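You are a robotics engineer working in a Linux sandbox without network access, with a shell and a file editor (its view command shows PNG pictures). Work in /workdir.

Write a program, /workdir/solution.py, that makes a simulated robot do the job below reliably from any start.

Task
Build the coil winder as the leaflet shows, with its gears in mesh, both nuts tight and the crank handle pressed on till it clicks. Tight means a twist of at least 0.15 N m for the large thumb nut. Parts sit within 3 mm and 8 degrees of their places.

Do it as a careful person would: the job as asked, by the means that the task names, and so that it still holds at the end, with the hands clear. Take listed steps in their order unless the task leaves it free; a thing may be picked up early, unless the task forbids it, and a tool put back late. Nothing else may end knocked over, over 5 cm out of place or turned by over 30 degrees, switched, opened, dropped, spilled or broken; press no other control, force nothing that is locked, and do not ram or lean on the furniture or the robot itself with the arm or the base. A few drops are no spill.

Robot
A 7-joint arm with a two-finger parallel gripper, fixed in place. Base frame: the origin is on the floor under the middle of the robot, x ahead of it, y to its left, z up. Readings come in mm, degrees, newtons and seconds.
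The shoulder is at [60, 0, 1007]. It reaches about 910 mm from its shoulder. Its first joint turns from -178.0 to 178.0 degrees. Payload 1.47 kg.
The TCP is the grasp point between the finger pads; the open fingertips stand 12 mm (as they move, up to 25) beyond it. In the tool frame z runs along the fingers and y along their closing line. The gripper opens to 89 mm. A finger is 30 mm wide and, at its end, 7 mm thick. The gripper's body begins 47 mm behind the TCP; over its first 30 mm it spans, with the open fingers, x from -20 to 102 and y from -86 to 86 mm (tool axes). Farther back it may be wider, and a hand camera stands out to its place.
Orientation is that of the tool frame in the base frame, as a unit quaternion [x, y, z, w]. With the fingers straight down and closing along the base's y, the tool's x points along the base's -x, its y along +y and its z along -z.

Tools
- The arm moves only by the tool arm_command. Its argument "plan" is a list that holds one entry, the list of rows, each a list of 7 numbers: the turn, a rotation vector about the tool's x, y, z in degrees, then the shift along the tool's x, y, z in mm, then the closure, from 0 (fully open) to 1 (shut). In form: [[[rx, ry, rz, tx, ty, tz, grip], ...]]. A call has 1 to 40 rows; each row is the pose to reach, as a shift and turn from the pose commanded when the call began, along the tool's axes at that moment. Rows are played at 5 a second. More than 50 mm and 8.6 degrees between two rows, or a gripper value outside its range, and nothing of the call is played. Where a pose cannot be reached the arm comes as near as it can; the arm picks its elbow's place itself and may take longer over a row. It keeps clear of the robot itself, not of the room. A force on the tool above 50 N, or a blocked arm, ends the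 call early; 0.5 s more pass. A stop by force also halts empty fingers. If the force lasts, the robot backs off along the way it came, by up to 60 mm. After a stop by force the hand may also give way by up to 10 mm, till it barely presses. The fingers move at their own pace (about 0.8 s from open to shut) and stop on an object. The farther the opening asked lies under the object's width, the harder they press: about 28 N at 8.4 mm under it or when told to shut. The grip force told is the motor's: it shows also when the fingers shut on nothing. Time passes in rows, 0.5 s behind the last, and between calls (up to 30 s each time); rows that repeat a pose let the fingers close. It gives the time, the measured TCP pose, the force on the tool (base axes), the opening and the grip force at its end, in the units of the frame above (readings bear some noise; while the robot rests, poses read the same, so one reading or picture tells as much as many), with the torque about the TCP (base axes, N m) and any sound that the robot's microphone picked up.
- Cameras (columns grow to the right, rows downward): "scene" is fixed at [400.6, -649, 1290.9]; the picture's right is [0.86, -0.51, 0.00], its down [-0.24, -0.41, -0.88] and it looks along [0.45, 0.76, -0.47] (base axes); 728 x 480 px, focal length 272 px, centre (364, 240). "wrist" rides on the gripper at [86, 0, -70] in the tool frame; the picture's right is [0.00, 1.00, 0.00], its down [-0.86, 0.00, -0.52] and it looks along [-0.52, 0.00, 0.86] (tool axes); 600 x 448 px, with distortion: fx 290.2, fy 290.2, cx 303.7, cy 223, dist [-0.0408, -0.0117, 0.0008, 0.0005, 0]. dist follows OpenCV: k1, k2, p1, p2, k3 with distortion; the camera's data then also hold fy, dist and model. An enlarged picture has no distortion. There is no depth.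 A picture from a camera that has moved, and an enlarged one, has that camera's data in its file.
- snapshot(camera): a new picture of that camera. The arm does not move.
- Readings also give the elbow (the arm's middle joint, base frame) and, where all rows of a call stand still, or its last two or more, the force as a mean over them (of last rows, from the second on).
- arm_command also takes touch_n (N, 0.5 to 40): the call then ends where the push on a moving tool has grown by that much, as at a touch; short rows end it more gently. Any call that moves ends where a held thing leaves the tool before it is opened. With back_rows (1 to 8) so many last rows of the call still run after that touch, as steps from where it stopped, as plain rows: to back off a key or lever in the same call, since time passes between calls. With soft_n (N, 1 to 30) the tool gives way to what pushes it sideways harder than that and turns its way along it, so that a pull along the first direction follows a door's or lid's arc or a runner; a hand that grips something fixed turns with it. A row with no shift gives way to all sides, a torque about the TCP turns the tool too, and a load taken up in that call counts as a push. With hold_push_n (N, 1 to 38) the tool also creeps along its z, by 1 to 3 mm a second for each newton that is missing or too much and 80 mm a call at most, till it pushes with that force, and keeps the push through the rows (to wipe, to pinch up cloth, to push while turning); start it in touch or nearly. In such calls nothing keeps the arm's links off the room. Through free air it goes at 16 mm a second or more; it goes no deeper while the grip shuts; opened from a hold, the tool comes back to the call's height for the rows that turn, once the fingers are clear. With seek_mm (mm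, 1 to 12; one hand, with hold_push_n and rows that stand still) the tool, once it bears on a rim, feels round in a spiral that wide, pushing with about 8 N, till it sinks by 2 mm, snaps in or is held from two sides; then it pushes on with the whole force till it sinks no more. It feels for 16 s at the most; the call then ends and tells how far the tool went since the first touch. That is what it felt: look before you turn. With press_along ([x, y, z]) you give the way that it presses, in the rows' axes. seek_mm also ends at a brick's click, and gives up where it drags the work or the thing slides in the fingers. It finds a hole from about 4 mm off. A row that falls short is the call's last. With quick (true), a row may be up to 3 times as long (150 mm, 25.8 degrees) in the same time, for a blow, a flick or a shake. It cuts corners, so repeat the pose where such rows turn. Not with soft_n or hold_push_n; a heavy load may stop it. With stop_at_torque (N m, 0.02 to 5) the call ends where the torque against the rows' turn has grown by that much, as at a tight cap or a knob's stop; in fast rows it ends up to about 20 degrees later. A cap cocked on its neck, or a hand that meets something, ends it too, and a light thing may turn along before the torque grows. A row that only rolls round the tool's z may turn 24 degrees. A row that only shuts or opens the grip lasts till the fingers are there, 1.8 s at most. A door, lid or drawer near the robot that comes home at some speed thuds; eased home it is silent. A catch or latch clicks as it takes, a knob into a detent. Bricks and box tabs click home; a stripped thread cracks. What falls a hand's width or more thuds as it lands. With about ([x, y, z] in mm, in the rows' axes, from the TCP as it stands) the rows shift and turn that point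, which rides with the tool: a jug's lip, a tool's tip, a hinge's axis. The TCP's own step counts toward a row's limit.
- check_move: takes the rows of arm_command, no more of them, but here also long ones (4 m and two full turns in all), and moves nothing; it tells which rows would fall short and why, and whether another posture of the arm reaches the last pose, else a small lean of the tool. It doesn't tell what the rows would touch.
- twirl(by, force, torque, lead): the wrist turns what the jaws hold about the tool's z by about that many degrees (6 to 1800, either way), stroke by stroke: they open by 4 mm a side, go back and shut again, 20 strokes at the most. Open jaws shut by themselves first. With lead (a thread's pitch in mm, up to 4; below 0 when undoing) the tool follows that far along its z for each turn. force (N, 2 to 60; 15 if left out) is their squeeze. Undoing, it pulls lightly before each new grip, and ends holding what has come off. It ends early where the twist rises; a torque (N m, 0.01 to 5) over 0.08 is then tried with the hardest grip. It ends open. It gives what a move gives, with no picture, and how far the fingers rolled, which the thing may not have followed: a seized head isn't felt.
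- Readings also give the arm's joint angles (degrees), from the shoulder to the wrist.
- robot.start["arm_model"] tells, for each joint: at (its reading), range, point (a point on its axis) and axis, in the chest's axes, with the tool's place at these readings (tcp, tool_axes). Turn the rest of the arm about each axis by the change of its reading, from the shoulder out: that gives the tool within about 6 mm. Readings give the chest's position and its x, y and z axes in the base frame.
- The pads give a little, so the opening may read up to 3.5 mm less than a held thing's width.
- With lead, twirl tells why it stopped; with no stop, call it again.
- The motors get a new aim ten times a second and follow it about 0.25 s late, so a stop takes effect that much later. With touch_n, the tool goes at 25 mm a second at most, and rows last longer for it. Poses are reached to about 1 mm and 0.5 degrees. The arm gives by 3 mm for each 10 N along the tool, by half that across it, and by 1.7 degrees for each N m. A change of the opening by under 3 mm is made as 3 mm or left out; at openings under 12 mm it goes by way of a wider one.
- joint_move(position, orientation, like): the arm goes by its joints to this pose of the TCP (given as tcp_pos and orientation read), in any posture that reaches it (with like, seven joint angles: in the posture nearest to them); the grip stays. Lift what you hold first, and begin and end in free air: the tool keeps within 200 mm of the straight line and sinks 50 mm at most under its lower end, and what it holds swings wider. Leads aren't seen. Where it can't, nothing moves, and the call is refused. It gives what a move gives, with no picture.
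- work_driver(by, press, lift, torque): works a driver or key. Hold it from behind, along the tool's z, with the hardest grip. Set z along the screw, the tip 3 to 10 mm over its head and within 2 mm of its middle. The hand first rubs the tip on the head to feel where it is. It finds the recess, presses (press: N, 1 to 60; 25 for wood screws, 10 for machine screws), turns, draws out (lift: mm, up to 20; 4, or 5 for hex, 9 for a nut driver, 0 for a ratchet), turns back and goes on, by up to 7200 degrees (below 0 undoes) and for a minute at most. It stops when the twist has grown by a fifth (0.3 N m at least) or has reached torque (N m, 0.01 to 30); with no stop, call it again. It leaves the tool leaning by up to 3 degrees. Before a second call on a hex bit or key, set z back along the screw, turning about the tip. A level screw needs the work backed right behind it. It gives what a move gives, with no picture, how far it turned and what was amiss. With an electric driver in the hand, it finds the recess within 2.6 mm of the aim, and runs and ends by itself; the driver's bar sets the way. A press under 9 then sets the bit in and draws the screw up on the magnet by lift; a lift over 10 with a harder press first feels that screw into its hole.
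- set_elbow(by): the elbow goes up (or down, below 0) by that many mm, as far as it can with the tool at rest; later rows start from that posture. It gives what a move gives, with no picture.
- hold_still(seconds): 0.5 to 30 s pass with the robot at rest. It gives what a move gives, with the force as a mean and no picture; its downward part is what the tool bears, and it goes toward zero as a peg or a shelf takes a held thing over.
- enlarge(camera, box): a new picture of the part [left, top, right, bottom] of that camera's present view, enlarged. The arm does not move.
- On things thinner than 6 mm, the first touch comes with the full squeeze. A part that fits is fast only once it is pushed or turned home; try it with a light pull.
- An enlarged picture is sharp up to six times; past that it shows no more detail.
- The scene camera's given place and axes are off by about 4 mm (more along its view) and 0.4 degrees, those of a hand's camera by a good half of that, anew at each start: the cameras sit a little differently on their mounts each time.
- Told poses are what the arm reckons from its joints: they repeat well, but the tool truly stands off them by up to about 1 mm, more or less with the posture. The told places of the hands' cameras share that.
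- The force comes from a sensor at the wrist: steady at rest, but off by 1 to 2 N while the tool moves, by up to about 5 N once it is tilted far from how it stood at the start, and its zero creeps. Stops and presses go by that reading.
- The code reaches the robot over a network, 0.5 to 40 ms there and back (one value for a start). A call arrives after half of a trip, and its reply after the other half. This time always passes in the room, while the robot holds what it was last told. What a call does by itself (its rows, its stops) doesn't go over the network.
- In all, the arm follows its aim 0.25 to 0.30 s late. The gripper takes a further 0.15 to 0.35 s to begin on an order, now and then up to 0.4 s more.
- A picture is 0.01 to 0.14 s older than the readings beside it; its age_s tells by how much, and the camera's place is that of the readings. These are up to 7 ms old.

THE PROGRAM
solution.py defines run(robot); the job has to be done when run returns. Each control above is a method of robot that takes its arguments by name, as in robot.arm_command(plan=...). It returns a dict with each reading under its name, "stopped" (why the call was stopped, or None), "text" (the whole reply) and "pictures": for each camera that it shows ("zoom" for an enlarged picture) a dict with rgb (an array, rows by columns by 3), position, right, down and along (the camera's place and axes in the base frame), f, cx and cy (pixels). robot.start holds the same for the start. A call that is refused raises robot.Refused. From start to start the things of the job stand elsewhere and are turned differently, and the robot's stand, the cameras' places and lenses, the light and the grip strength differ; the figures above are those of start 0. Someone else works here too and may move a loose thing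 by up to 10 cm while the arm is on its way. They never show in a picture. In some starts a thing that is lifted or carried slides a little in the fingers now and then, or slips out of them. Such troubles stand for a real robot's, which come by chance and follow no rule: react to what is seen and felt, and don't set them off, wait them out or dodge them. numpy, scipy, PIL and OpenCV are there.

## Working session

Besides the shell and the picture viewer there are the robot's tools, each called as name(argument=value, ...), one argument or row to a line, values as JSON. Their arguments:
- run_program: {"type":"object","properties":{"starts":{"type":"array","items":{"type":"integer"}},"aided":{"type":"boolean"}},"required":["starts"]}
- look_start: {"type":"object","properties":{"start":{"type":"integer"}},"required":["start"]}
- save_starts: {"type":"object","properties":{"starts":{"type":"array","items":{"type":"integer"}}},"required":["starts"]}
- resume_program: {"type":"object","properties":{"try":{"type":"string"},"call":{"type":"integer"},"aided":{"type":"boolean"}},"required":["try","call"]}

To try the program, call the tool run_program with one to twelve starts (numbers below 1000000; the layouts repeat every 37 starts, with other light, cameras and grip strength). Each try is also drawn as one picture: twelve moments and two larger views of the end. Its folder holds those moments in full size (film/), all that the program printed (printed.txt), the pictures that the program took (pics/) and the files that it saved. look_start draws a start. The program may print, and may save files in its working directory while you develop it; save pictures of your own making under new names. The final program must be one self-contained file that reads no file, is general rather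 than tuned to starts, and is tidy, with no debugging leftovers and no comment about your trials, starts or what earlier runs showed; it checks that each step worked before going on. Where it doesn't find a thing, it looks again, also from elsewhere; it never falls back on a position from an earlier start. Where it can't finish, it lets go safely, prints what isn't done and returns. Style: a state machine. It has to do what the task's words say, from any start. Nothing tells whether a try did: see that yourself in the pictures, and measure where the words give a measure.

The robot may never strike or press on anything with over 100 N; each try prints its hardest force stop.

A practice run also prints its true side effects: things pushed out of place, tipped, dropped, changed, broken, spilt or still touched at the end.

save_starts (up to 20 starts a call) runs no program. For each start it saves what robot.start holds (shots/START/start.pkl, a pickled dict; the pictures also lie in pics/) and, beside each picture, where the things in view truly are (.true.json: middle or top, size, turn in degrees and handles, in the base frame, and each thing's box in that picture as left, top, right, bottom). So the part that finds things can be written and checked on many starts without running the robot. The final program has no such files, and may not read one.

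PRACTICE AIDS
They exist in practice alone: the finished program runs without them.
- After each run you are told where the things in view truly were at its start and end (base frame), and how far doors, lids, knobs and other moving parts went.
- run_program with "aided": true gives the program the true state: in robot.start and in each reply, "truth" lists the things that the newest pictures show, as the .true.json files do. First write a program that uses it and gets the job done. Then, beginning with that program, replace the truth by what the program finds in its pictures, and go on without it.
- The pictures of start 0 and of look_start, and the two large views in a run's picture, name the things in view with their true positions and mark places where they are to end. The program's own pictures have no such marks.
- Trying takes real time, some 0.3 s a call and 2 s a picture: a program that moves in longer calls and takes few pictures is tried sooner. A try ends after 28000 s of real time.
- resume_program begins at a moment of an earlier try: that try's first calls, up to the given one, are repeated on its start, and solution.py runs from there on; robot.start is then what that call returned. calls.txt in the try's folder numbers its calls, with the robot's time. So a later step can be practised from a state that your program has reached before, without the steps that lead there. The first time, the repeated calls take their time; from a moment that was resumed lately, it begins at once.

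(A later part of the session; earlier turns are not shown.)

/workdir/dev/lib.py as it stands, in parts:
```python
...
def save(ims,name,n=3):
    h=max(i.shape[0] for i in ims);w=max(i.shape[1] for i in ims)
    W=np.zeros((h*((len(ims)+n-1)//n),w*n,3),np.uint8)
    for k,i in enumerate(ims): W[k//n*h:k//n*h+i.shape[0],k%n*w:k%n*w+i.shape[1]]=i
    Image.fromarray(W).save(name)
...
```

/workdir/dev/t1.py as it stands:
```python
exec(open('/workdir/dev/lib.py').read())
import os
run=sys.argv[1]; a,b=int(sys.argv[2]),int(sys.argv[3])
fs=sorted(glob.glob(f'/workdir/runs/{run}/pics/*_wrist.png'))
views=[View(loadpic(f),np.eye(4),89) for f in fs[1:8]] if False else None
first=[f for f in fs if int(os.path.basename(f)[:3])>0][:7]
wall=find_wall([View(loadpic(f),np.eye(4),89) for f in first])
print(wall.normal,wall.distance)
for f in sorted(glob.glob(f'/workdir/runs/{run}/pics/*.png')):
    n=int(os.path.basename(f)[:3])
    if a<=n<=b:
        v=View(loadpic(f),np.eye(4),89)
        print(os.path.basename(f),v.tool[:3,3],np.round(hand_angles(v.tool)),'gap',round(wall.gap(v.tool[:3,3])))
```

run_program(
  starts=[28,29,30,31,32,33,34,35,36],
)

```text
start 28: the program ran to its end; ended at 1033 s after 655 calls; force stops 0; side effects: none; picture: runs/040_start28/film.png
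truly, at the start (base frame, mm): winder base middle [644.0, 345.0, 755.0], turned -46.0 degrees; orange crank gear middle [505.0, 631.0, 752.0], turned 114.0 degrees; teal double gear middle [616.0, 517.0, 741.0], turned -42.0 degrees; purple riser middle [526.0, 531.0, 736.0], turned -54.0 degrees; yellow spindle gear middle [453.0, 395.0, 746.0], turned 135.0 degrees; walnut top plate middle [698.0, 31.0, 745.0], turned -88.0 degrees; white pillar middle [545.0, 486.0, 743.0], turned 158.0 degrees; white pillar middle [489.0, 450.0, 743.0], turned -122.0 degrees; red hand wheel middle [611.0, 86.0, 743.0], turned -19.0 degrees; blue bobbin middle [502.0, 154.0, 746.0], turned 176.0 degrees; large thumb nut middle [611.0, 201.0, 737.0], turned -77.0 degrees; large thumb nut middle [510.0, 27.0, 737.0], turned -26.0 degrees; black crank handle middle [512.0, 80.0, 739.0], turned 120.0 degrees
truly, at the end (base frame, mm): winder base middle [644.0, 345.0, 755.0], turned -46.0 degrees; orange crank gear middle [617.0, 372.0, 766.0], turned 71.0 degrees; teal double gear middle [644.0, 344.0, 754.0], turned -92.0 degrees; yellow spindle gear middle [671.0, 318.0, 772.0], turned 90.0 degrees; walnut top plate middle [644.0, 345.0, 771.0], turned 134.0 degrees; white pillar middle [583.0, 407.0, 755.0], turned 72.0 degrees; white pillar middle [706.0, 282.0, 755.0], turned -87.0 degrees; red hand wheel middle [617.0, 372.0, 789.0], turned 129.0 degrees; blue bobbin middle [670.0, 317.0, 792.0], turned -150.0 degrees; large thumb nut middle [582.0, 407.0, 780.0], turned 70.0 degrees; large thumb nut middle [705.0, 282.0, 780.0], turned 82.0 degrees; black crank handle middle [604.0, 387.0, 802.0], turned 47.0 degrees; plate rest middle [698.0, 31.0, 736.0], turned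 -88.0 degrees; turntable leaflet middle [871.0, 115.0, 863.0], turned 90.0 degrees; winder leaflet middle [869.0, 540.0, 863.0], turned -90.0 degrees
setback: the arm stopped on its way: stopped in row 6: the held thing left the tool; the commanded pose is now the measured one
setback: the riser is not seen at its place
setback: the fingers met something on their way to the riser
setback: the arm stopped on its way: stopped in row 5: the held thing left the tool; the commanded pose is now the measured one
the nut at the orange end is tight at 0.29 N m
the nut at the yellow end is tight at 0.28 N m
the handle has clicked home
the coil winder is built

start 29: the program ran to its end; ended at 1125 s after 745 calls; force stops 0; side effects: none; picture: runs/040_start29/film.png
truly, at the start (base frame, mm): winder base middle [603.0, 242.0, 755.0], turned -49.0 degrees; orange crank gear middle [318.0, 353.0, 752.0], turned 100.0 degrees; teal double gear middle [477.0, 187.0, 741.0], turned 157.0 degrees; purple riser middle [383.0, 486.0, 736.0], turned -104.0 degrees; yellow spindle gear middle [316.0, 453.0, 746.0], turned 153.0 degrees; walnut top plate middle [774.0, -14.0, 745.0], turned -39.0 degrees; white pillar middle [385.0, 267.0, 743.0], turned 64.0 degrees; white pillar middle [336.0, 161.0, 743.0], turned -1.0 degrees; red hand wheel middle [677.0, -48.0, 743.0], turned 45.0 degrees; blue bobbin middle [742.0, -123.0, 746.0], turned 113.0 degrees; large thumb nut middle [603.0, 19.0, 737.0], turned -31.0 degrees; large thumb nut middle [471.0, 60.0, 737.0], turned 95.0 degrees; black crank handle middle [532.0, 31.0, 739.0], turned -56.0 degrees
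truly, at the end (base frame, mm): winder base middle [603.0, 242.0, 755.0], turned -49.0 degrees; orange crank gear middle [577.0, 271.0, 766.0], turned 10.0 degrees; teal double gear middle [603.0, 242.0, 754.0], turned 1.0 degrees; yellow spindle gear middle [628.0, 213.0, 772.0], turned 54.0 degrees; walnut top plate middle [603.0, 242.0, 771.0], turned -48.0 degrees; white pillar middle [544.0, 308.0, 755.0], turned -14.0 degrees; red hand wheel middle [578.0, 270.0, 789.0], turned 130.0 degrees; blue bobbin middle [628.0, 213.0, 792.0], turned 115.0 degrees; large thumb nut middle [661.0, 176.0, 780.0], turned -51.0 degrees; large thumb nut middle [544.0, 308.0, 780.0], turned 32.0 degrees; black crank handle middle [565.0, 286.0, 802.0], turned -24.0 degrees; winder leaflet middle [586.0, 501.0, 863.0], turned -45.0 degrees; turntable leaflet middle [888.0, 203.0, 863.0], turned 135.0 degrees; plate rest middle [774.0, -14.0, 736.0], turned -39.0 degrees
setback: the arm stopped on its way: stopped in row 13: the held thing left the tool; the commanded pose is now the measured one
setback: the teal gear is not seen at its place
the nut at the orange end is tight at 0.26 N m
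the nut at the yellow end is tight at 0.24 N m
setback: the bobbin is no longer there
the handle has clicked home
the coil winder is built

start 30: the program ran to its end; ended at 892 s after 507 calls; force stops 0; side effects: none; picture: runs/040_start30/film.png
truly, at the start (base frame, mm): winder base middle [498.0, 201.0, 755.0], turned 56.0 degrees; orange crank gear middle [530.0, 404.0, 752.0], turned -60.0 degrees; teal double gear middle [645.0, 516.0, 741.0], turned -69.0 degrees; purple riser middle [609.0, 390.0, 736.0], turned 50.0 degrees; yellow spindle gear middle [498.0, 572.0, 746.0], turned 79.0 degrees; walnut top plate middle [634.0, -2.0, 745.0], turned -88.0 degrees; white pillar middle [687.0, 159.0, 743.0], turned 16.0 degrees; white pillar middle [691.0, 287.0, 743.0], turned -1.0 degrees; red hand wheel middle [523.0, -1.0, 743.0], turned 37.0 degrees; blue bobbin middle [440.0, -9.0, 746.0], turned 78.0 degrees; large thumb nut middle [668.0, 207.0, 737.0], turned -35.0 degrees; large thumb nut middle [458.0, -90.0, 737.0], turned -178.0 degrees; black crank handle middle [553.0, -100.0, 739.0], turned -33.0 degrees; nylon standoff middle [470.0, -305.0, 736.0], turned -90.0 degrees; red fuse middle [589.0, -270.0, 747.0], turned -90.0 degrees; nylon standoff middle [470.0, -350.0, 736.0], turned -90.0 degrees
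truly, at the end (base frame, mm): winder base middle [497.0, 201.0, 755.0], turned 56.0 degrees; orange crank gear middle [476.0, 170.0, 766.0], turned -62.0 degrees; teal double gear middle [497.0, 201.0, 754.0], turned -45.0 degrees; yellow spindle gear middle [519.0, 233.0, 772.0], turned 63.0 degrees; walnut top plate middle [498.0, 201.0, 771.0], turned 56.0 degrees; white pillar middle [448.0, 128.0, 755.0], turned -98.0 degrees; red hand wheel middle [476.0, 170.0, 789.0], turned -121.0 degrees; blue bobbin middle [519.0, 233.0, 792.0], turned 123.0 degrees; large thumb nut middle [448.0, 128.0, 780.0], turned -39.0 degrees; large thumb nut middle [547.0, 274.0, 780.0], turned -9.0 degrees; black crank handle middle [466.0, 153.0, 802.0], turned -94.0 degrees; plate rest middle [634.0, -2.0, 736.0], turned -88.0 degrees; turntable leaflet middle [821.0, 15.0, 863.0], turned 90.0 degrees
setback: the arm stopped on its way: stopped in row 11: the held thing left the tool; the commanded pose is now the measured one
setback: the orange gear is not seen at its place
setback: the teal gear is no longer there
the nut at the orange end is tight at 0.28 N m
the nut at the yellow end is tight at 0.27 N m
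the handle has clicked home
the coil winder is built

start 31: the program ran to its end; ended at 937 s after 593 calls; force stops 0; side effects: none; picture: runs/040_start31/film.png
truly, at the start (base frame, mm): winder base middle [566.0, 263.0, 755.0], turned -75.0 degrees; orange crank gear middle [513.0, 512.0, 752.0], turned 163.0 degrees; teal double gear middle [547.0, 604.0, 741.0], turned -40.0 degrees; purple riser middle [431.0, 483.0, 736.0], turned 60.0 degrees; yellow spindle gear middle [524.0, 433.0, 746.0], turned 163.0 degrees; walnut top plate middle [602.0, -31.0, 745.0], turned -94.0 degrees; white pillar middle [460.0, 147.0, 743.0], turned -91.0 degrees; white pillar middle [416.0, 322.0, 743.0], turned -22.0 degrees; red hand wheel middle [344.0, 283.0, 743.0], turned -118.0 degrees; blue bobbin middle [471.0, -132.0, 746.0], turned 124.0 degrees; large thumb nut middle [433.0, 188.0, 737.0], turned -40.0 degrees; large thumb nut middle [505.0, 110.0, 737.0], turned 171.0 degrees; black crank handle middle [397.0, 27.0, 739.0], turned 7.0 degrees
truly, at the end (base frame, mm): winder base middle [566.0, 263.0, 755.0], turned -75.0 degrees; orange crank gear middle [556.0, 300.0, 766.0], turned 163.0 degrees; teal double gear middle [566.0, 263.0, 754.0], turned -24.0 degrees; yellow spindle gear middle [576.0, 226.0, 772.0], turned 146.0 degrees; walnut top plate middle [566.0, 264.0, 771.0], turned -75.0 degrees; red hand wheel middle [556.0, 300.0, 789.0], turned 102.0 degrees; blue bobbin middle [576.0, 226.0, 792.0], turned -154.0 degrees; large thumb nut middle [543.0, 348.0, 780.0], turned 98.0 degrees; large thumb nut middle [588.0, 178.0, 780.0], turned -49.0 degrees; black crank handle middle [552.0, 319.0, 802.0],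 turned 63.0 degrees; winder leaflet middle [758.0, 446.0, 863.0], turned -89.0 degrees; plate rest middle [602.0, -31.0, 736.0], turned -94.0 degrees; turntable leaflet middle [771.0, 15.0, 863.0], turned 90.0 degrees
setback: the pillar is no longer there
the nut at the orange end is tight at 0.27 N m
the nut at the yellow end is tight at 0.27 N m
the handle has clicked home
the coil winder is built

start 32: the program ran to its end; ended at 1158 s after 690 calls; force stops 0; side effects: none; picture: runs/040_start32/film.png
truly, at the start (base frame, mm): winder base middle [576.0, 363.0, 755.0], turned -86.0 degrees; orange crank gear middle [540.0, 554.0, 752.0], turned 58.0 degrees; teal double gear middle [452.0, 689.0, 741.0], turned -39.0 degrees; purple riser middle [397.0, 485.0, 736.0], turned 140.0 degrees; yellow spindle gear middle [491.0, 454.0, 746.0], turned -174.0 degrees; walnut top plate middle [624.0, 110.0, 745.0], turned -89.0 degrees; white pillar middle [443.0, 190.0, 743.0], turned 92.0 degrees; white pillar middle [634.0, 579.0, 743.0], turned -25.0 degrees; red hand wheel middle [539.0, 183.0, 743.0], turned -19.0 degrees; blue bobbin middle [421.0, 349.0, 746.0], turned -26.0 degrees; large thumb nut middle [360.0, 23.0, 737.0], turned -141.0 degrees; large thumb nut middle [572.0, -45.0, 737.0], turned 90.0 degrees; black crank handle middle [531.0, 29.0, 739.0], turned 19.0 degrees; plate rest middle [624.0, 110.0, 736.0], turned -89.0 degrees; red fuse middle [539.0, -170.0, 747.0], turned -90.0 degrees; turntable leaflet middle [771.0, 115.0, 863.0], turned 90.0 degrees
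truly, at the end (base frame, mm): winder base middle [576.0, 363.0, 755.0], turned -86.0 degrees; orange crank gear middle [574.0, 401.0, 766.0], turned 92.0 degrees; teal double gear middle [576.0, 363.0, 754.0], turned -24.0 degrees; yellow spindle gear middle [579.0, 325.0, 772.0], turned -159.0 degrees; walnut top plate middle [576.0, 363.0, 771.0], turned -86.0 degrees; red hand wheel middle [574.0, 401.0, 789.0], turned 92.0 degrees; blue bobbin middle [579.0, 325.0, 792.0], turned 21.0 degrees; large thumb nut middle [570.0, 451.0, 780.0], turned 26.0 degrees; large thumb nut middle [582.0, 275.0, 780.0], turned -46.0 degrees; black crank handle middle [573.0, 421.0, 802.0], turned 113.0 degrees; plate rest middle [625.0, 110.0, 736.0], turned -90.0 degrees; winder leaflet middle [769.0, 540.0, 863.0], turned -90.0 degrees; turntable leaflet middle [771.0, 115.0, 863.0], turned 90.0 degrees
setback: there is no way to put down the plate as it is held
setback: there is no way to put down the plate as it is held
the nut at the orange end is tight at 0.27 N m
the nut at the yellow end is tight at 0.25 N m
the handle has clicked home
the coil winder is built

start 33: the program ran to its end; ended at 906 s after 578 calls; force stops 0; side effects: none; picture: runs/040_start33/film.png
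truly, at the start (base frame, mm): winder base middle [611.0, 408.0, 755.0], turned -92.0 degrees; orange crank gear middle [438.0, 322.0, 752.0], turned -15.0 degrees; teal double gear middle [638.0, 602.0, 741.0], turned -5.0 degrees; purple riser middle [503.0, 366.0, 736.0], turned 47.0 degrees; yellow spindle gear middle [497.0, 474.0, 746.0], turned -175.0 degrees; walnut top plate middle [661.0, 176.0, 745.0], turned -84.0 degrees; white pillar middle [519.0, 405.0, 743.0], turned -17.0 degrees; white pillar middle [528.0, 529.0, 743.0], turned -91.0 degrees; red hand wheel middle [442.0, 64.0, 743.0], turned 14.0 degrees; blue bobbin middle [541.0, 100.0, 746.0], turned 169.0 degrees; large thumb nut middle [460.0, 226.0, 737.0], turned 70.0 degrees; large thumb nut middle [470.0, 169.0, 737.0], turned 115.0 degrees; black crank handle middle [558.0, 261.0, 739.0], turned -150.0 degrees; plate rest middle [661.0, 176.0, 736.0], turned -84.0 degrees
truly, at the end (base frame, mm): winder base middle [610.0, 408.0, 755.0], turned -92.0 degrees; orange crank gear middle [612.0, 446.0, 766.0], turned -32.0 degrees; teal double gear middle [610.0, 408.0, 754.0], turned 18.0 degrees; yellow spindle gear middle [608.0, 370.0, 772.0], turned -151.0 degrees; walnut top plate middle [610.0, 408.0, 771.0], turned -93.0 degrees; red hand wheel middle [612.0, 446.0, 789.0], turned 88.0 degrees; blue bobbin middle [608.0, 370.0, 792.0], turned -91.0 degrees; large thumb nut middle [614.0, 496.0, 780.0], turned -172.0 degrees; large thumb nut middle [606.0, 320.0, 780.0], turned -89.0 degrees; black crank handle middle [613.0, 466.0, 802.0], turned -65.0 degrees; plate rest middle [661.0, 176.0, 736.0], turned -83.0 degrees; winder leaflet middle [820.0, 595.0, 863.0], turned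 -91.0 degrees; turntable leaflet middle [821.0, 165.0, 863.0], turned 90.0 degrees
the nut at the orange end is tight at 0.24 N m
setback: the arm stopped on its way: stopped in row 5: the held thing left the tool; the commanded pose is now the measured one
the nut at the yellow end is tight at 0.27 N m
the handle has clicked home
the coil winder is built

start 34: the program ran to its end; ended at 1065 s after 701 calls; force stops 0; side effects: none; picture: runs/040_start34/film.png
truly, at the start (base frame, mm): winder base middle [480.0, 248.0, 755.0], turned -175.0 degrees; orange crank gear middle [481.0, 133.0, 752.0], turned -121.0 degrees; teal double gear middle [365.0, 585.0, 741.0], turned -122.0 degrees; purple riser middle [314.0, 428.0, 736.0], turned -83.0 degrees; yellow spindle gear middle [487.0, 462.0, 746.0], turned -95.0 degrees; walnut top plate middle [560.0, -12.0, 745.0], turned -94.0 degrees; white pillar middle [552.0, 378.0, 743.0], turned -88.0 degrees; white pillar middle [506.0, 620.0, 743.0], turned -88.0 degrees; red hand wheel middle [462.0, -127.0, 743.0], turned -13.0 degrees; blue bobbin middle [421.0, -43.0, 746.0], turned -34.0 degrees; large thumb nut middle [323.0, 276.0, 737.0], turned -158.0 degrees; large thumb nut middle [353.0, 61.0, 737.0], turned -148.0 degrees; black crank handle middle [348.0, 132.0, 739.0], turned -178.0 degrees; plate rest middle [560.0, -12.0, 736.0], turned -94.0 degrees; turntable leaflet middle [721.0, 15.0, 863.0], turned 90.0 degrees; red fuse middle [489.0, -270.0, 747.0], turned -90.0 degrees
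truly, at the end (base frame, mm): winder base middle [480.0, 247.0, 755.0], turned -175.0 degrees; orange crank gear middle [518.0, 251.0, 766.0], turned -55.0 degrees; teal double gear middle [480.0, 247.0, 754.0], turned -164.0 degrees; yellow spindle gear middle [442.0, 244.0, 772.0], turned -138.0 degrees; walnut top plate middle [480.0, 248.0, 771.0], turned 5.0 degrees; red hand wheel middle [517.0, 251.0, 789.0], turned 5.0 degrees; blue bobbin middle [441.0, 244.0, 792.0], turned -18.0 degrees; large thumb nut middle [567.0, 256.0, 780.0], turned -51.0 degrees; large thumb nut middle [392.0, 239.0, 780.0], turned 11.0 degrees; black crank handle middle [537.0, 253.0, 802.0], turned -43.0 degrees; plate rest middle [560.0, -12.0, 736.0], turned -94.0 degrees; winder leaflet middle [719.0, 440.0, 863.0], turned -90.0 degrees; turntable leaflet middle [721.0, 15.0, 863.0], turned 90.0 degrees
the nut at the orange end is tight at 0.27 N m
the nut at the yellow end is tight at 0.25 N m
the handle has clicked home
the coil winder is built

start 35: the program ran to its end; ended at 861 s after 484 calls; force stops 0; side effects: none; picture: runs/040_start35/film.png
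truly, at the start (base frame, mm): winder base middle [478.0, 133.0, 755.0], turned -86.0 degrees; orange crank gear middle [472.0, 301.0, 752.0], turned -98.0 degrees; teal double gear middle [617.0, 524.0, 741.0], turned -5.0 degrees; purple riser middle [533.0, 301.0, 736.0], turned 50.0 degrees; yellow spindle gear middle [405.0, 424.0, 746.0], turned -87.0 degrees; walnut top plate middle [585.0, -118.0, 745.0], turned -118.0 degrees; white pillar middle [577.0, 86.0, 743.0], turned 54.0 degrees; white pillar middle [412.0, 475.0, 743.0], turned 65.0 degrees; red hand wheel middle [616.0, 180.0, 743.0], turned -179.0 degrees; blue bobbin middle [388.0, -194.0, 746.0], turned -117.0 degrees; large thumb nut middle [476.0, -120.0, 737.0], turned -2.0 degrees; large thumb nut middle [388.0, 46.0, 737.0], turned 73.0 degrees; black crank handle middle [400.0, -83.0, 739.0], turned 79.0 degrees; nylon standoff middle [420.0, -355.0, 736.0], turned -90.0 degrees; nylon standoff middle [420.0, -400.0, 736.0], turned -90.0 degrees; red fuse middle [539.0, -320.0, 747.0], turned -90.0 degrees
truly, at the end (base frame, mm): winder base middle [477.0, 133.0, 755.0], turned -85.0 degrees; orange crank gear middle [473.0, 171.0, 766.0], turned -85.0 degrees; teal double gear middle [477.0, 133.0, 754.0], turned -114.0 degrees; yellow spindle gear middle [480.0, 95.0, 772.0], turned -51.0 degrees; walnut top plate middle [476.0, 133.0, 771.0], turned 95.0 degrees; red hand wheel middle [473.0, 170.0, 789.0], turned 95.0 degrees; blue bobbin middle [480.0, 95.0, 792.0], turned -51.0 degrees; large thumb nut middle [485.0, 45.0, 780.0], turned 154.0 degrees; large thumb nut middle [469.0, 220.0, 780.0], turned -154.0 degrees; black crank handle middle [472.0, 190.0, 802.0],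 turned 36.0 degrees; plate rest middle [585.0, -118.0, 736.0], turned -118.0 degrees; turntable leaflet middle [771.0, -35.0, 863.0], turned 90.0 degrees
setback: the yellow gear is no longer there
the nut at the orange end is tight at 0.24 N m
the nut at the yellow end is tight at 0.24 N m
the handle has clicked home
the coil winder is built

start 36: the program ran to its end; ended at 813 s after 481 calls; force stops 0; side effects: none; picture: runs/040_start36/film.png
truly, at the start (base frame, mm): winder base middle [468.0, 360.0, 755.0], turned 11.0 degrees; orange crank gear middle [589.0, 131.0, 752.0], turned 105.0 degrees; teal double gear middle [586.0, 503.0, 741.0], turned -62.0 degrees; yellow spindle gear middle [509.0, 555.0, 746.0], turned 41.0 degrees; walnut top plate middle [594.0, -38.0, 745.0], turned -81.0 degrees; white pillar middle [575.0, 238.0, 743.0], turned 169.0 degrees; red hand wheel middle [477.0, 231.0, 743.0], turned -134.0 degrees; blue bobbin middle [399.0, -156.0, 746.0], turned -38.0 degrees; large thumb nut middle [467.0, 33.0, 737.0], turned 140.0 degrees; large thumb nut middle [376.0, 15.0, 737.0], turned -85.0 degrees; black crank handle middle [421.0, 0.0, 739.0], turned -89.0 degrees
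truly, at the end (base frame, mm): winder base middle [467.0, 359.0, 755.0], turned 11.0 degrees; orange crank gear middle [430.0, 352.0, 766.0], turned 70.0 degrees; teal double gear middle [467.0, 359.0, 754.0], turned -118.0 degrees; yellow spindle gear middle [505.0, 367.0, 772.0], turned 24.0 degrees; walnut top plate middle [468.0, 359.0, 771.0], turned 12.0 degrees; red hand wheel middle [430.0, 352.0, 789.0], turned -171.0 degrees; blue bobbin middle [505.0, 367.0, 792.0], turned 23.0 degrees; large thumb nut middle [554.0, 376.0, 780.0], turned -59.0 degrees; large thumb nut middle [381.0, 342.0, 780.0], turned 92.0 degrees; black crank handle middle [410.0, 349.0, 802.0], turned 54.0 degrees; winder leaflet middle [768.0, 447.0, 863.0], turned -90.0 degrees
setback: the arm stopped on its way: stopped in row 7: the held thing left the tool; the commanded pose is now the measured one
the nut at the orange end is tight at 0.24 N m
the nut at the yellow end is tight at 0.29 N m
the handle has clicked home
the coil winder is built
```

```bash
cd /workdir && md5sum solution.py && ls runs/040_start28/film && python3 - <<'E'
from PIL import Image
ims=[]
for s in range(28,37):
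    im=Image.open(f'/workdir/runs/040_start{s}/film.png').convert('RGB')
    ims.append(im.crop((692,600,1228,1000)))
W=Image.new('RGB',(536*3,400*3))
for k,i in enumerate(ims): W.paste(i,(k%3*536,k//3*400))
W.save('/workdir/dev/ends040.png')
E
```

```text
7d85f3810eeca4c4e3080a0012cefbe2  solution.py
00_0s.png
01_47s.png
02_88s.png
03_113s.png
04_161s.png
05_231s.png
06_328s.png
07_473s.png
08_651s.png
09_761s.png
10_894s.png
11_1033s.png
```

```bash
cd /workdir && cat src/37_fitting.py; sed -n 70,141p src/35_finding.py
```

```text
# ---------------------------------------------------------------- fitting the kit's shapes


def edge_scores(view, shape, T, steps, others, blur):
    """How well the shape's edges lie on those of the view, for T nudged by each of steps."""
    points, tangents = view.edges(shape, T, others)
    if len(points) < 12:
        return np.zeros(len(steps))
    every = max(1, len(points) // 150)
    arms, tangents = points[::every] @ T[:3, :3].T, tangents[::every] @ T[:3, :3].T
    turns = Rotation.from_rotvec(steps[:, 3:]).as_matrix().transpose(0, 2, 1)
    pixels, normals = view.normals(arms @ turns + (T[:3, 3] + steps[:, :3])[:, None], tangents @ turns)
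    span = max(1.0, round(2 * blur * view.pixels_per_mm(T[:3, 3])) / 2)
    before, after = (view.sample(pixels + s * span * normals, 0.6 * span) for s in (-1, 1))
    return (np.sqrt(np.minimum(contrast(before, after), 70.0) / 70.0) * view.inside(pixels)).mean(1)


def likeliest(views, shape, starts, others, blur, *sweeps):
    """Yields distinct poses on a grid about any of starts, the best first.

    A sweep is a step (6 numbers) and its multiples to try.
    """
    steps, favour = np.zeros((1, 6)), np.ones(1)
    for step, multiples in sweeps:
        steps = (steps[:, None] + np.outer(multiples, step)[None]).reshape(-1, 6)
        favour = np.outer(favour, 1 - 0.02 * np.abs(multiples) / multiples.max()).ravel()
    batches = np.array_split(steps, 1 + len(steps) // 2000)
    scores = favour * [np.concatenate([sum(edge_scores(view, shape, T, batch, others, blur) for view in views)
                                       for batch in batches]) for T in starts]
    while True:
        start, step = np.unravel_index(scores.argmax(), scores.shape)
        yield nudged(starts[start], steps[step])
        scores[:, np.linalg.norm(steps[:, :3] - steps[step, :3], axis=1) < 2.5] = 0


def search(*arguments):
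    """The first of the likeliest poses."""
    return next(likeliest(*arguments))


def slide(axis, reach, step):
    """A sweep along the axis, in mm."""
    return np.r_[axis, 0, 0, 0], np.arange(-round(reach / step), round(reach / step) + 1) * step


def swing(axis, reach, step):
    """A sweep about the axis, in degrees."""
    return np.r_[0, 0, 0, np.radians(axis)], np.arange(-round(reach / step), round(reach / step) + 1) * step


def slides(reach, step):
    """The two sweeps that cover a level square."""
    return slide((1, 0, 0), reach, step), slide((0, 1, 0), reach, step)


def fit_turned(views, kind, T, sigma, others):
    """Measures a part that is nearly at T but for a turn about its axis."""
    if kind.rough is kind.shape:
        return refine(views, kind.shape, T, sigma, others, FINE)
    starts = [T @ upright((0, 0, 0), yaw) for yaw in range(0, kind.period, 30)]
    sweeps = (*slides(1.2, 0.6), swing(T[:3, 2], 15, 1.5))
    if kind is WHEEL:
        starts = [search(views, crank_pin_shape(), starts, others, 0.6, *sweeps)]
        starts[0][:3, 3] = T[:3, 3]
    groups = [[start] for start in starts] if kind.period == 60 else [starts]
    fits = [refine(views, kind.shape, search(views, kind.shape, group, others, 0.5, *sweeps), sigma, others, FINE[1:])
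            for group in groups]
    return max(fits, key=lambda fit: fit.quality)


def fit_base(view, T):
    """Measures the bare base near T."""
    T = search([view], BASE, [T], (), 1.0, *slides(12, 1.0), swing(UP, 10, 1.25))
    return refine([view], BASE, T, (3, 3, 3, 0.3, 0.3, 3))


def fit_standing(views, kind, T, others, reach, doubt):
    """Measures an upright part within reach of T, however it is turned; doubt is that in its height."""
    T = search(views, kind.rough, [T], others, 0.7, *slides(reach, min(reach / 4, 0.8)))
    return fit_turned(views, kind, T, (2, 2, doubt, 0.01, 0.01, 4 if kind.period else 0.01), others)


def fit_on_pin(views, kind, seats, depth, others):
    """Measures a part that is on one of the seats, most likely the first, or stuck up to depth above it."""
    raised = [shifted(seat, depth / 2 * UP) for seat in seats]
    sweeps = *slides(1.5, 0.75), slide(UP, depth / 2 + 1, 0.8)
    starts = seats[:1] + [search(views, shape, raised, others, 0.7, *sweeps) for shape in {kind.shape, kind.rough}]
    fits = [fit_turned(views, kind, T, (1, 1, 1.5, 0.01, 0.01, 4 if kind.period else 0.01), others) for T in starts]
    return max(fits, key=lambda fit: fit.quality)


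def fit_plate(view, blob, others):
    """Measures the plate, on its rest, on the bench or aslant between the two."""
    starts = [upright(blob.centre + z * UP, blob.angle) @ pose(turn('y', slant))
              for z, slant in ((12, 0), (0, 0), (8, 4.5), (8, -4.5))]
    sweeps = *slides(20, 1.5), swing(UP, 6, 1.0)
    fits = [refine([view], PLATE.shape, search([view], PLATE.shape, [T], others, 1.5, *sweeps), (3, 3, 3, 1, 1, 5),
                   others) for T in starts]
    return max(fits, key=lambda fit: fit.quality)


def fit_fallen(view, kind, place, tilt, others):
    """Measures by its edges a plain part that rests at this tilt near place."""
    starts = [kind.resting(place, toppled(yaw, tilt)) for yaw in (range(0, 360, 12) if tilt < 180 else [0])]
    starts = list(itertools.islice(likeliest([view], kind.rough, starts, others, 0.8, *slides(10, 1.0)), 3))
    if tilt < 180 and not kind.two_ended:
        starts += [kind.reversed(T) for T in starts]
    sigma = (3, 3, 0.7, 3, 3, 8) if tilt < 180 else (3, 3, 1, 0.01, 0.01, 0.01)
    fits = [refine([view], kind.rough, T, sigma, others, (2.0, 1.5, 1.0, 0.6, 0.4, 0.3, 0.3)) for T in starts]
    return max(fits, key=lambda fit: fit.quality)


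def fit_outlines(views, blobs, kind):
    """Measures a part, however it lies, by its patches in views from several sides."""
    bearings = np.array([direction(angle)[:2] for angle in range(0, 360, 15)]).T
    extents = [(view.project(blob.outline) @ bearings).max(0) + 0.5 for view, blob in zip(views, blobs)]
    rays = [blob.outline.mean(0) - view.eye for view, blob in zip(views, blobs)]
    across = [np.eye(3) - np.outer(ray, ray) / (ray @ ray) for ray in rays]
    middle = np.linalg.solve(sum(across), sum(A @ view.eye for A, view in zip(across, views)))

    def unpack(x):
        return pose(toppled(*x[3:]), middle + x[:3]) @ pose(None, -kind.height / 2 * UP)

    def misses(x, tilt):
        hull = apply(unpack(x), kind.hull)
        errors = [((view.project(hull) @ bearings).max(0) - extent) / view.pixels_per_mm(middle)
                  for view, extent in zip(views, extents)]
        return np.concatenate(errors + [[hull[:, 2].min() - BENCH_Z, (x[4] - tilt) / 4]])

    best = min((least_squares(misses, [0, 0, 0, yaw, tilt], args=(tilt,), loss='cauchy', max_nfev=25)
                for tilt in (0, *kind.tilts) for yaw in range(0, 360, 60)), key=lambda result: result.cost)
    return Fit(unpack(best.x), float(np.mean(np.abs(best.fun) < 1.0)))


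def fit_held(views, kind, T):
    """Measures a part that was last known at T between the fingers, where it may have slid or turned."""
    spin = 5 if kind.period else 0.01
    fit = refine(views, kind.shape, T, (0.7, 0.7, 0.7, 2, 2, spin), (), FINE)
    if fit.quality > kind.good + 0.2:
        return fit
    across, sigma, middle = views[0].tool[:3, 1], (3, 3, 3, 5, 5, spin), apply(T, (0, 0, kind.height / 2))
    sweeps = slide(np.cross(UP, across), 12, 0.7), slide(UP, 12, 0.7)
    fits = [fit]
    for angle in (0, -7, 7, -14, 14):
        start = swung(T, across, angle, middle)
        fits.append(refine(views, kind.shape, search(views, kind.shape, [start], (), 0.7, *sweeps), sigma))
    if kind.rough is not kind.shape:
        fits.append(fit_turned(views, kind, search(views, kind.rough, [T], (), 0.7, *sweeps), sigma, ()))
    best = max(fits, key=lambda f: f.quality)
    return best if best.quality > fit.quality + 0.08 else fit


def fit_assembly(view, shape, T, others, reach, turn_reach):
    """Measures the base with all that is on it, within reach (mm) and turn_reach (degrees) of T."""
    def refined(start, doubt):
        return refine([view], shape, start, (2, 2, 0.01, 0.01, 0.01, doubt), others, (2.0, 1.5, 1.2, 1.2))

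    unmoved = refined(T, 0.2)
    if reach > 20:
        T = search([view], shape, [T], others, 3.5, *slides(reach, 4.0), swing(UP, turn_reach, 2.5))
        reach, turn_reach = 5, 3
    moved = refined(search([view], shape, [T], others, 1.0, *slides(reach, 1.0), swing(UP, turn_reach, 0.5)), 1.0)
    return moved if moved.quality > unmoved.quality + 0.05 else unmoved


def calibrate(views, T):
    """The camera's true seat on the hand, and the base's pose, from views of the base at several yaws."""
    sigma = np.r_[2.5, 2.5, 2.5, np.radians([0.3] * 3), 20, 20, 0.2, np.radians([0.05, 0.05, 10])]

    def unpack(x):
        correction = nudged(np.eye(4), x[:6] * sigma[:6])
        for view in views:
            view.camera = view.told @ correction
        return correction, nudged(T, x[6:] * sigma[6:])

    def residuals(x):
        base = unpack(x)[1]
        errors = [x]
        for view, points, found, normals, strength, span in matches:
            error = ((found - view.project(apply(base, points))) * normals).sum(1) / (0.6 * span)
            errors.append(np.sqrt(edge_weight(strength) / (1 + error ** 2)) * error)
        return np.concatenate(errors)

    fits = [fit_base(view, T) for view in views]
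    matches = [match for fit in fits for match in fit.matches]
    correction, base = unpack(least_squares(residuals, np.zeros(12)).x)
    return correction, refine(views, BASE, base, (1, 1, 0.2, 0.05, 0.05, 1), (), (0.5, 0.3))
    masks['black'] = (value < 0.58 * around) & (saturation * value < 0.16) & bench
    return masks


def find_blobs(view, wall, others=(), level=BENCH_Z):
    """The patches in this view, taken to lie on level, leaving out what others, a list of (shape, pose), hide."""
    grid = np.stack(np.meshgrid(np.arange(2, view.width + 2, 4), np.arange(2, view.height + 2, 4)), -1)
    ground = view.on_level(grid, BENCH_Z)
    free = view.unhidden(ground.reshape(-1, 3), others).reshape(grid.shape[:2])
    free = cv2.erode(free.astype(np.uint8), np.ones((3, 3))) > 0
    free &= np.linalg.norm(ground - view.eye, axis=-1) < 2.2 * (view.eye[2] - BENCH_Z)

    def full(mask):
        return np.repeat(np.repeat(mask, 4, 0), 4, 1)[:view.height, :view.width]

    gap = wall.gap(ground)
    bench = full(free & (gap > 7) & (gap < BENCH_DEPTH - 4))
    near = full(free & (gap > 3) & (gap < BENCH_DEPTH + 30))
    if bench.sum() < 2000:
        return []
    border = cv2.erode(near.astype(np.uint8), np.ones((5, 5)), borderValue=0) == 0
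    blobs = []
    for colour, mask in colour_masks(view, bench).items():
        mask = cv2.morphologyEx((mask & near).astype(np.uint8), cv2.MORPH_CLOSE, np.ones((3, 3)))
        for contour in cv2.findContours(mask, cv2.RETR_EXTERNAL, cv2.CHAIN_APPROX_NONE)[0]:
            pixels = contour[:, 0]
            if len(pixels) < 12:
                continue
            outline = view.on_level(pixels, level + (26 if colour == 'white' else 13))
            area = cv2.contourArea(outline[:, :2].astype(np.float32))
            if area > 90:
                slant = apart(outline.mean(0), view.eye) / (view.eye[2] - level)
                cut_off = border[pixels[:, 1], pixels[:, 0]].any()
                blobs.append(Blob(colour, outline, area, slant + 2.0 * cut_off, level))
    coloured = [b for b in blobs if b.colour in HUES]
    return coloured + [b for b in blobs if b.colour not in HUES and b.length < 60 and b.width > 9
                       and all(c.distance(b.centre) > (0 if b.colour == 'white' else 7) for c in coloured)]


def has_colour(view, kind, T):
    """Whether the part's outline at T is filled with the part's colour, in a view that is mostly bench."""
    outline = cv2.convexHull(view.project(apply(T, kind.hull)).astype(np.int32))
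    inside = cv2.fillConvexPoly(np.zeros(view.rgb.shape[:2], np.uint8), outline, 1) > 0
    if not 0 < inside.mean() < 0.8:
        return False
    colours = view.smooth(1.3)[inside] / np.median(view.smooth(1.3)[~inside], axis=0)
    value = colours.max(1)
    coloured = np.mean(np.ptp(colours, axis=1) > np.maximum(0.16, 0.22 * value))
    if kind.colour in HUES:
        return coloured > 0.35
    return coloured < 0.17 and (np.percentile(value, 85) > 1.25 if kind.colour == 'white' else np.median(value) < 0.65)


def merge_blobs(blobs):
    """Keeps the best sighting of each patch."""
    kept = []
    for blob in sorted(blobs, key=lambda b: b.doubt):
        if all(k.colour != blob.colour or k.distance(blob.centre) > 6 for k in kept):
            kept.append(blob)
    return kept


def base_guesses(blobs):
    """Poses at which an orange, a teal and a yellow spot lie in a row as on the base."""
    spots = [[b for b in blobs if b.colour == colour and b.length < 45] for colour in SPOTS]
    guesses = []
    for first, middle, last in itertools.product(*spots):
        error = abs(apart(first.centre, last.centre) - 2 * AXLE)
        error += apart((first.centre + last.centre) / 2, middle.centre)
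        if error < 14:
            guesses.append((error, upright(middle.centre, heading(last.centre - first.centre))))
    return [T for _, T in sorted(guesses, key=lambda g: g[0])]
```

View /workdir/dev/ends040.png

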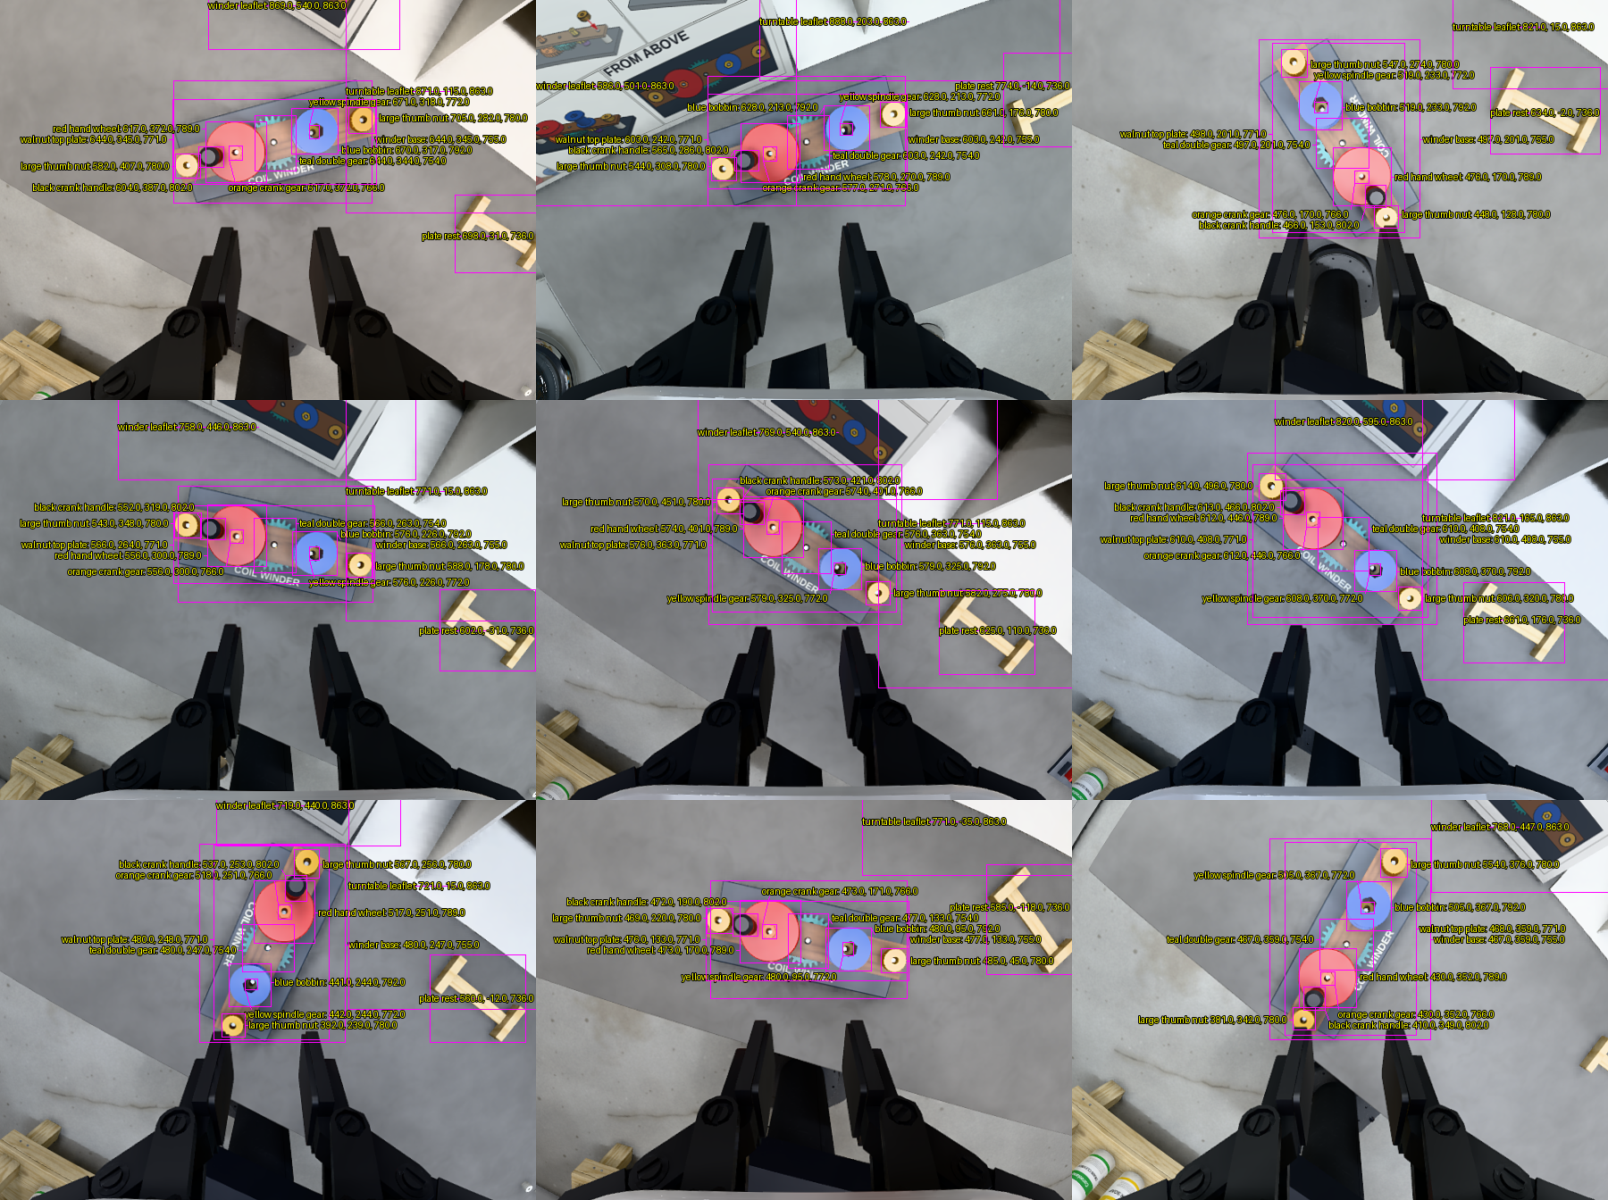

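```bash
cd /workdir && python3 dev/t1.py 040_start32 200 330 | cut -c1-90
```

```text
[ 1. -0.  0.] 670.0
201_zoom.png [582.18 216.07 841.09] [61. 40.] gap 89
202_wrist.png [582.18 216.2  840.88] [61. 40.] gap 89
203_zoom.png [582.27 215.94 840.78] [61. 40.] gap 89
206_zoom.png [579.76 271.61 825.48] [56. 40.] gap 91
212_wrist.png [580.2  271.63 822.95] [56. 40.] gap 91
213_zoom.png [580.3  271.77 822.95] [56. 40.] gap 91
216_wrist.png [588.7  109.97 827.76] [-12.   0.] gap 82
222_zoom.png [620.74 121.31 767.98] [ 78. -15.] gap 50
223_zoom.png [620.74 121.31 767.98] [ 78. -15.] gap 50
226_zoom.png [620.84 121.71 833.07] [ 78. -15.] gap 50
227_zoom.png [620.84 121.71 833.08] [ 78. -15.] gap 50
230_zoom.png [619.33 121.14 832.94] [ 79. -15.] gap 51
231_zoom.png [619.43 121.14 832.94] [ 79. -15.] gap 51
237_wrist.png [619.28 121.74 833.53] [ 79. -15.] gap 51
239_wrist.png [556.87 295.21 951.09] [ 1. 20.] gap 114
240_zoom.png [556.96 295.11 951.09] [ 1. 20.] gap 114
244_wrist.png [ 522.39  -82.32 1046.07] [ 0. 15.] gap 147
246_wrist.png [ 445.44  269.39 1044.49] [-0. 15.] gap 226
249_wrist.png [ 141.63  462.83 1045.03] [-0. 15.] gap 530
251_wrist.png [  83.52  659.63 1044.9 ] [-0. 20.] gap 589
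253_wrist.png [ 410.51  559.83 1045.06] [ 0. 20.] gap 262
255_wrist.png [ 658.96  278.99 1045.31] [ 0. 20.] gap 12
257_wrist.png [ 709.89 -114.6  1045.5 ] [-0. 20.] gap -40
260_wrist.png [587.3  110.99 818.1 ] [-12.   0.] gap 83
265_zoom.png [620.73 121.   767.96] [ 79. -15.] gap 50
266_zoom.png [620.72 121.   767.95] [ 79. -15.] gap 50
270_zoom.png [620.73 121.   833.45] [ 79. -15.] gap 50
271_zoom.png [620.73 120.9  833.45] [ 79. -15.] gap 50
274_zoom.png [618.94 121.12 833.81] [ 79. -15.] gap 52
275_zoom.png [618.94 121.12 833.81] [ 79. -15.] gap 52
280_wrist.png [620.06 121.47 833.37] [ 79. -15.] gap 50
282_wrist.png [502.08 311.68 949.65] [ 0. 20.] gap 169
283_zoom.png [502.05 311.67 949.56] [ 0. 20.] gap 169
288_wrist.png [ 503.95   14.25 1044.75] [-0. 15.] gap 166
290_wrist.png [ 362.5   324.19 1045.05] [ 0. 15.] gap 309
292_wrist.png [  43.52  443.28 1045.26] [-0. 15.] gap 628
294_wrist.png [ -50.99  624.43 1044.89] [ 0. 20.] gap 724
296_wrist.png [ 276.68  596.13 1045.01] [-0. 20.] gap 396
298_wrist.png [ 567.51  381.77 1045.89] [ 0. 20.] gap 104
301_wrist.png [ 694.93   21.72 1046.03] [ 0. 20.] gap -25
303_wrist.png [587.45 110.3  818.47] [-12.  -0.] gap 83
308_zoom.png [620.67 121.61 769.08] [ 79. -15.] gap 50
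309_zoom.png [620.67 121.61 769.08] [ 79. -15.] gap 50
313_zoom.png [619.88 121.5  833.29] [ 79. -15.] gap 51
314_zoom.png [619.98 121.5  833.29] [ 79. -15.] gap 51
316_zoom.png [619.45 347.18 828.72] [ 63. -16.] gap 52
317_zoom.png [619.45 347.29 828.81] [ 63. -16.] gap 52
318_wrist.png [619.45 347.29 828.81] [ 63. -16.] gap 52
319_zoom.png [619.46 347.39 829.01] [ 63. -16.] gap 52
320_zoom.png [619.46 347.39 829.01] [ 63. -16.] gap 52
321_zoom.png [619.46 347.39 829.01] [ 63. -16.] gap 52
323_zoom.png [570.89 374.32 820.63] [ 59. -16.] gap 101
324_zoom.png [570.98 374.32 820.63] [ 59. -16.] gap 101
330_wrist.png [571.02 374.34 837.11] [ 59. -15.] gap 101
```

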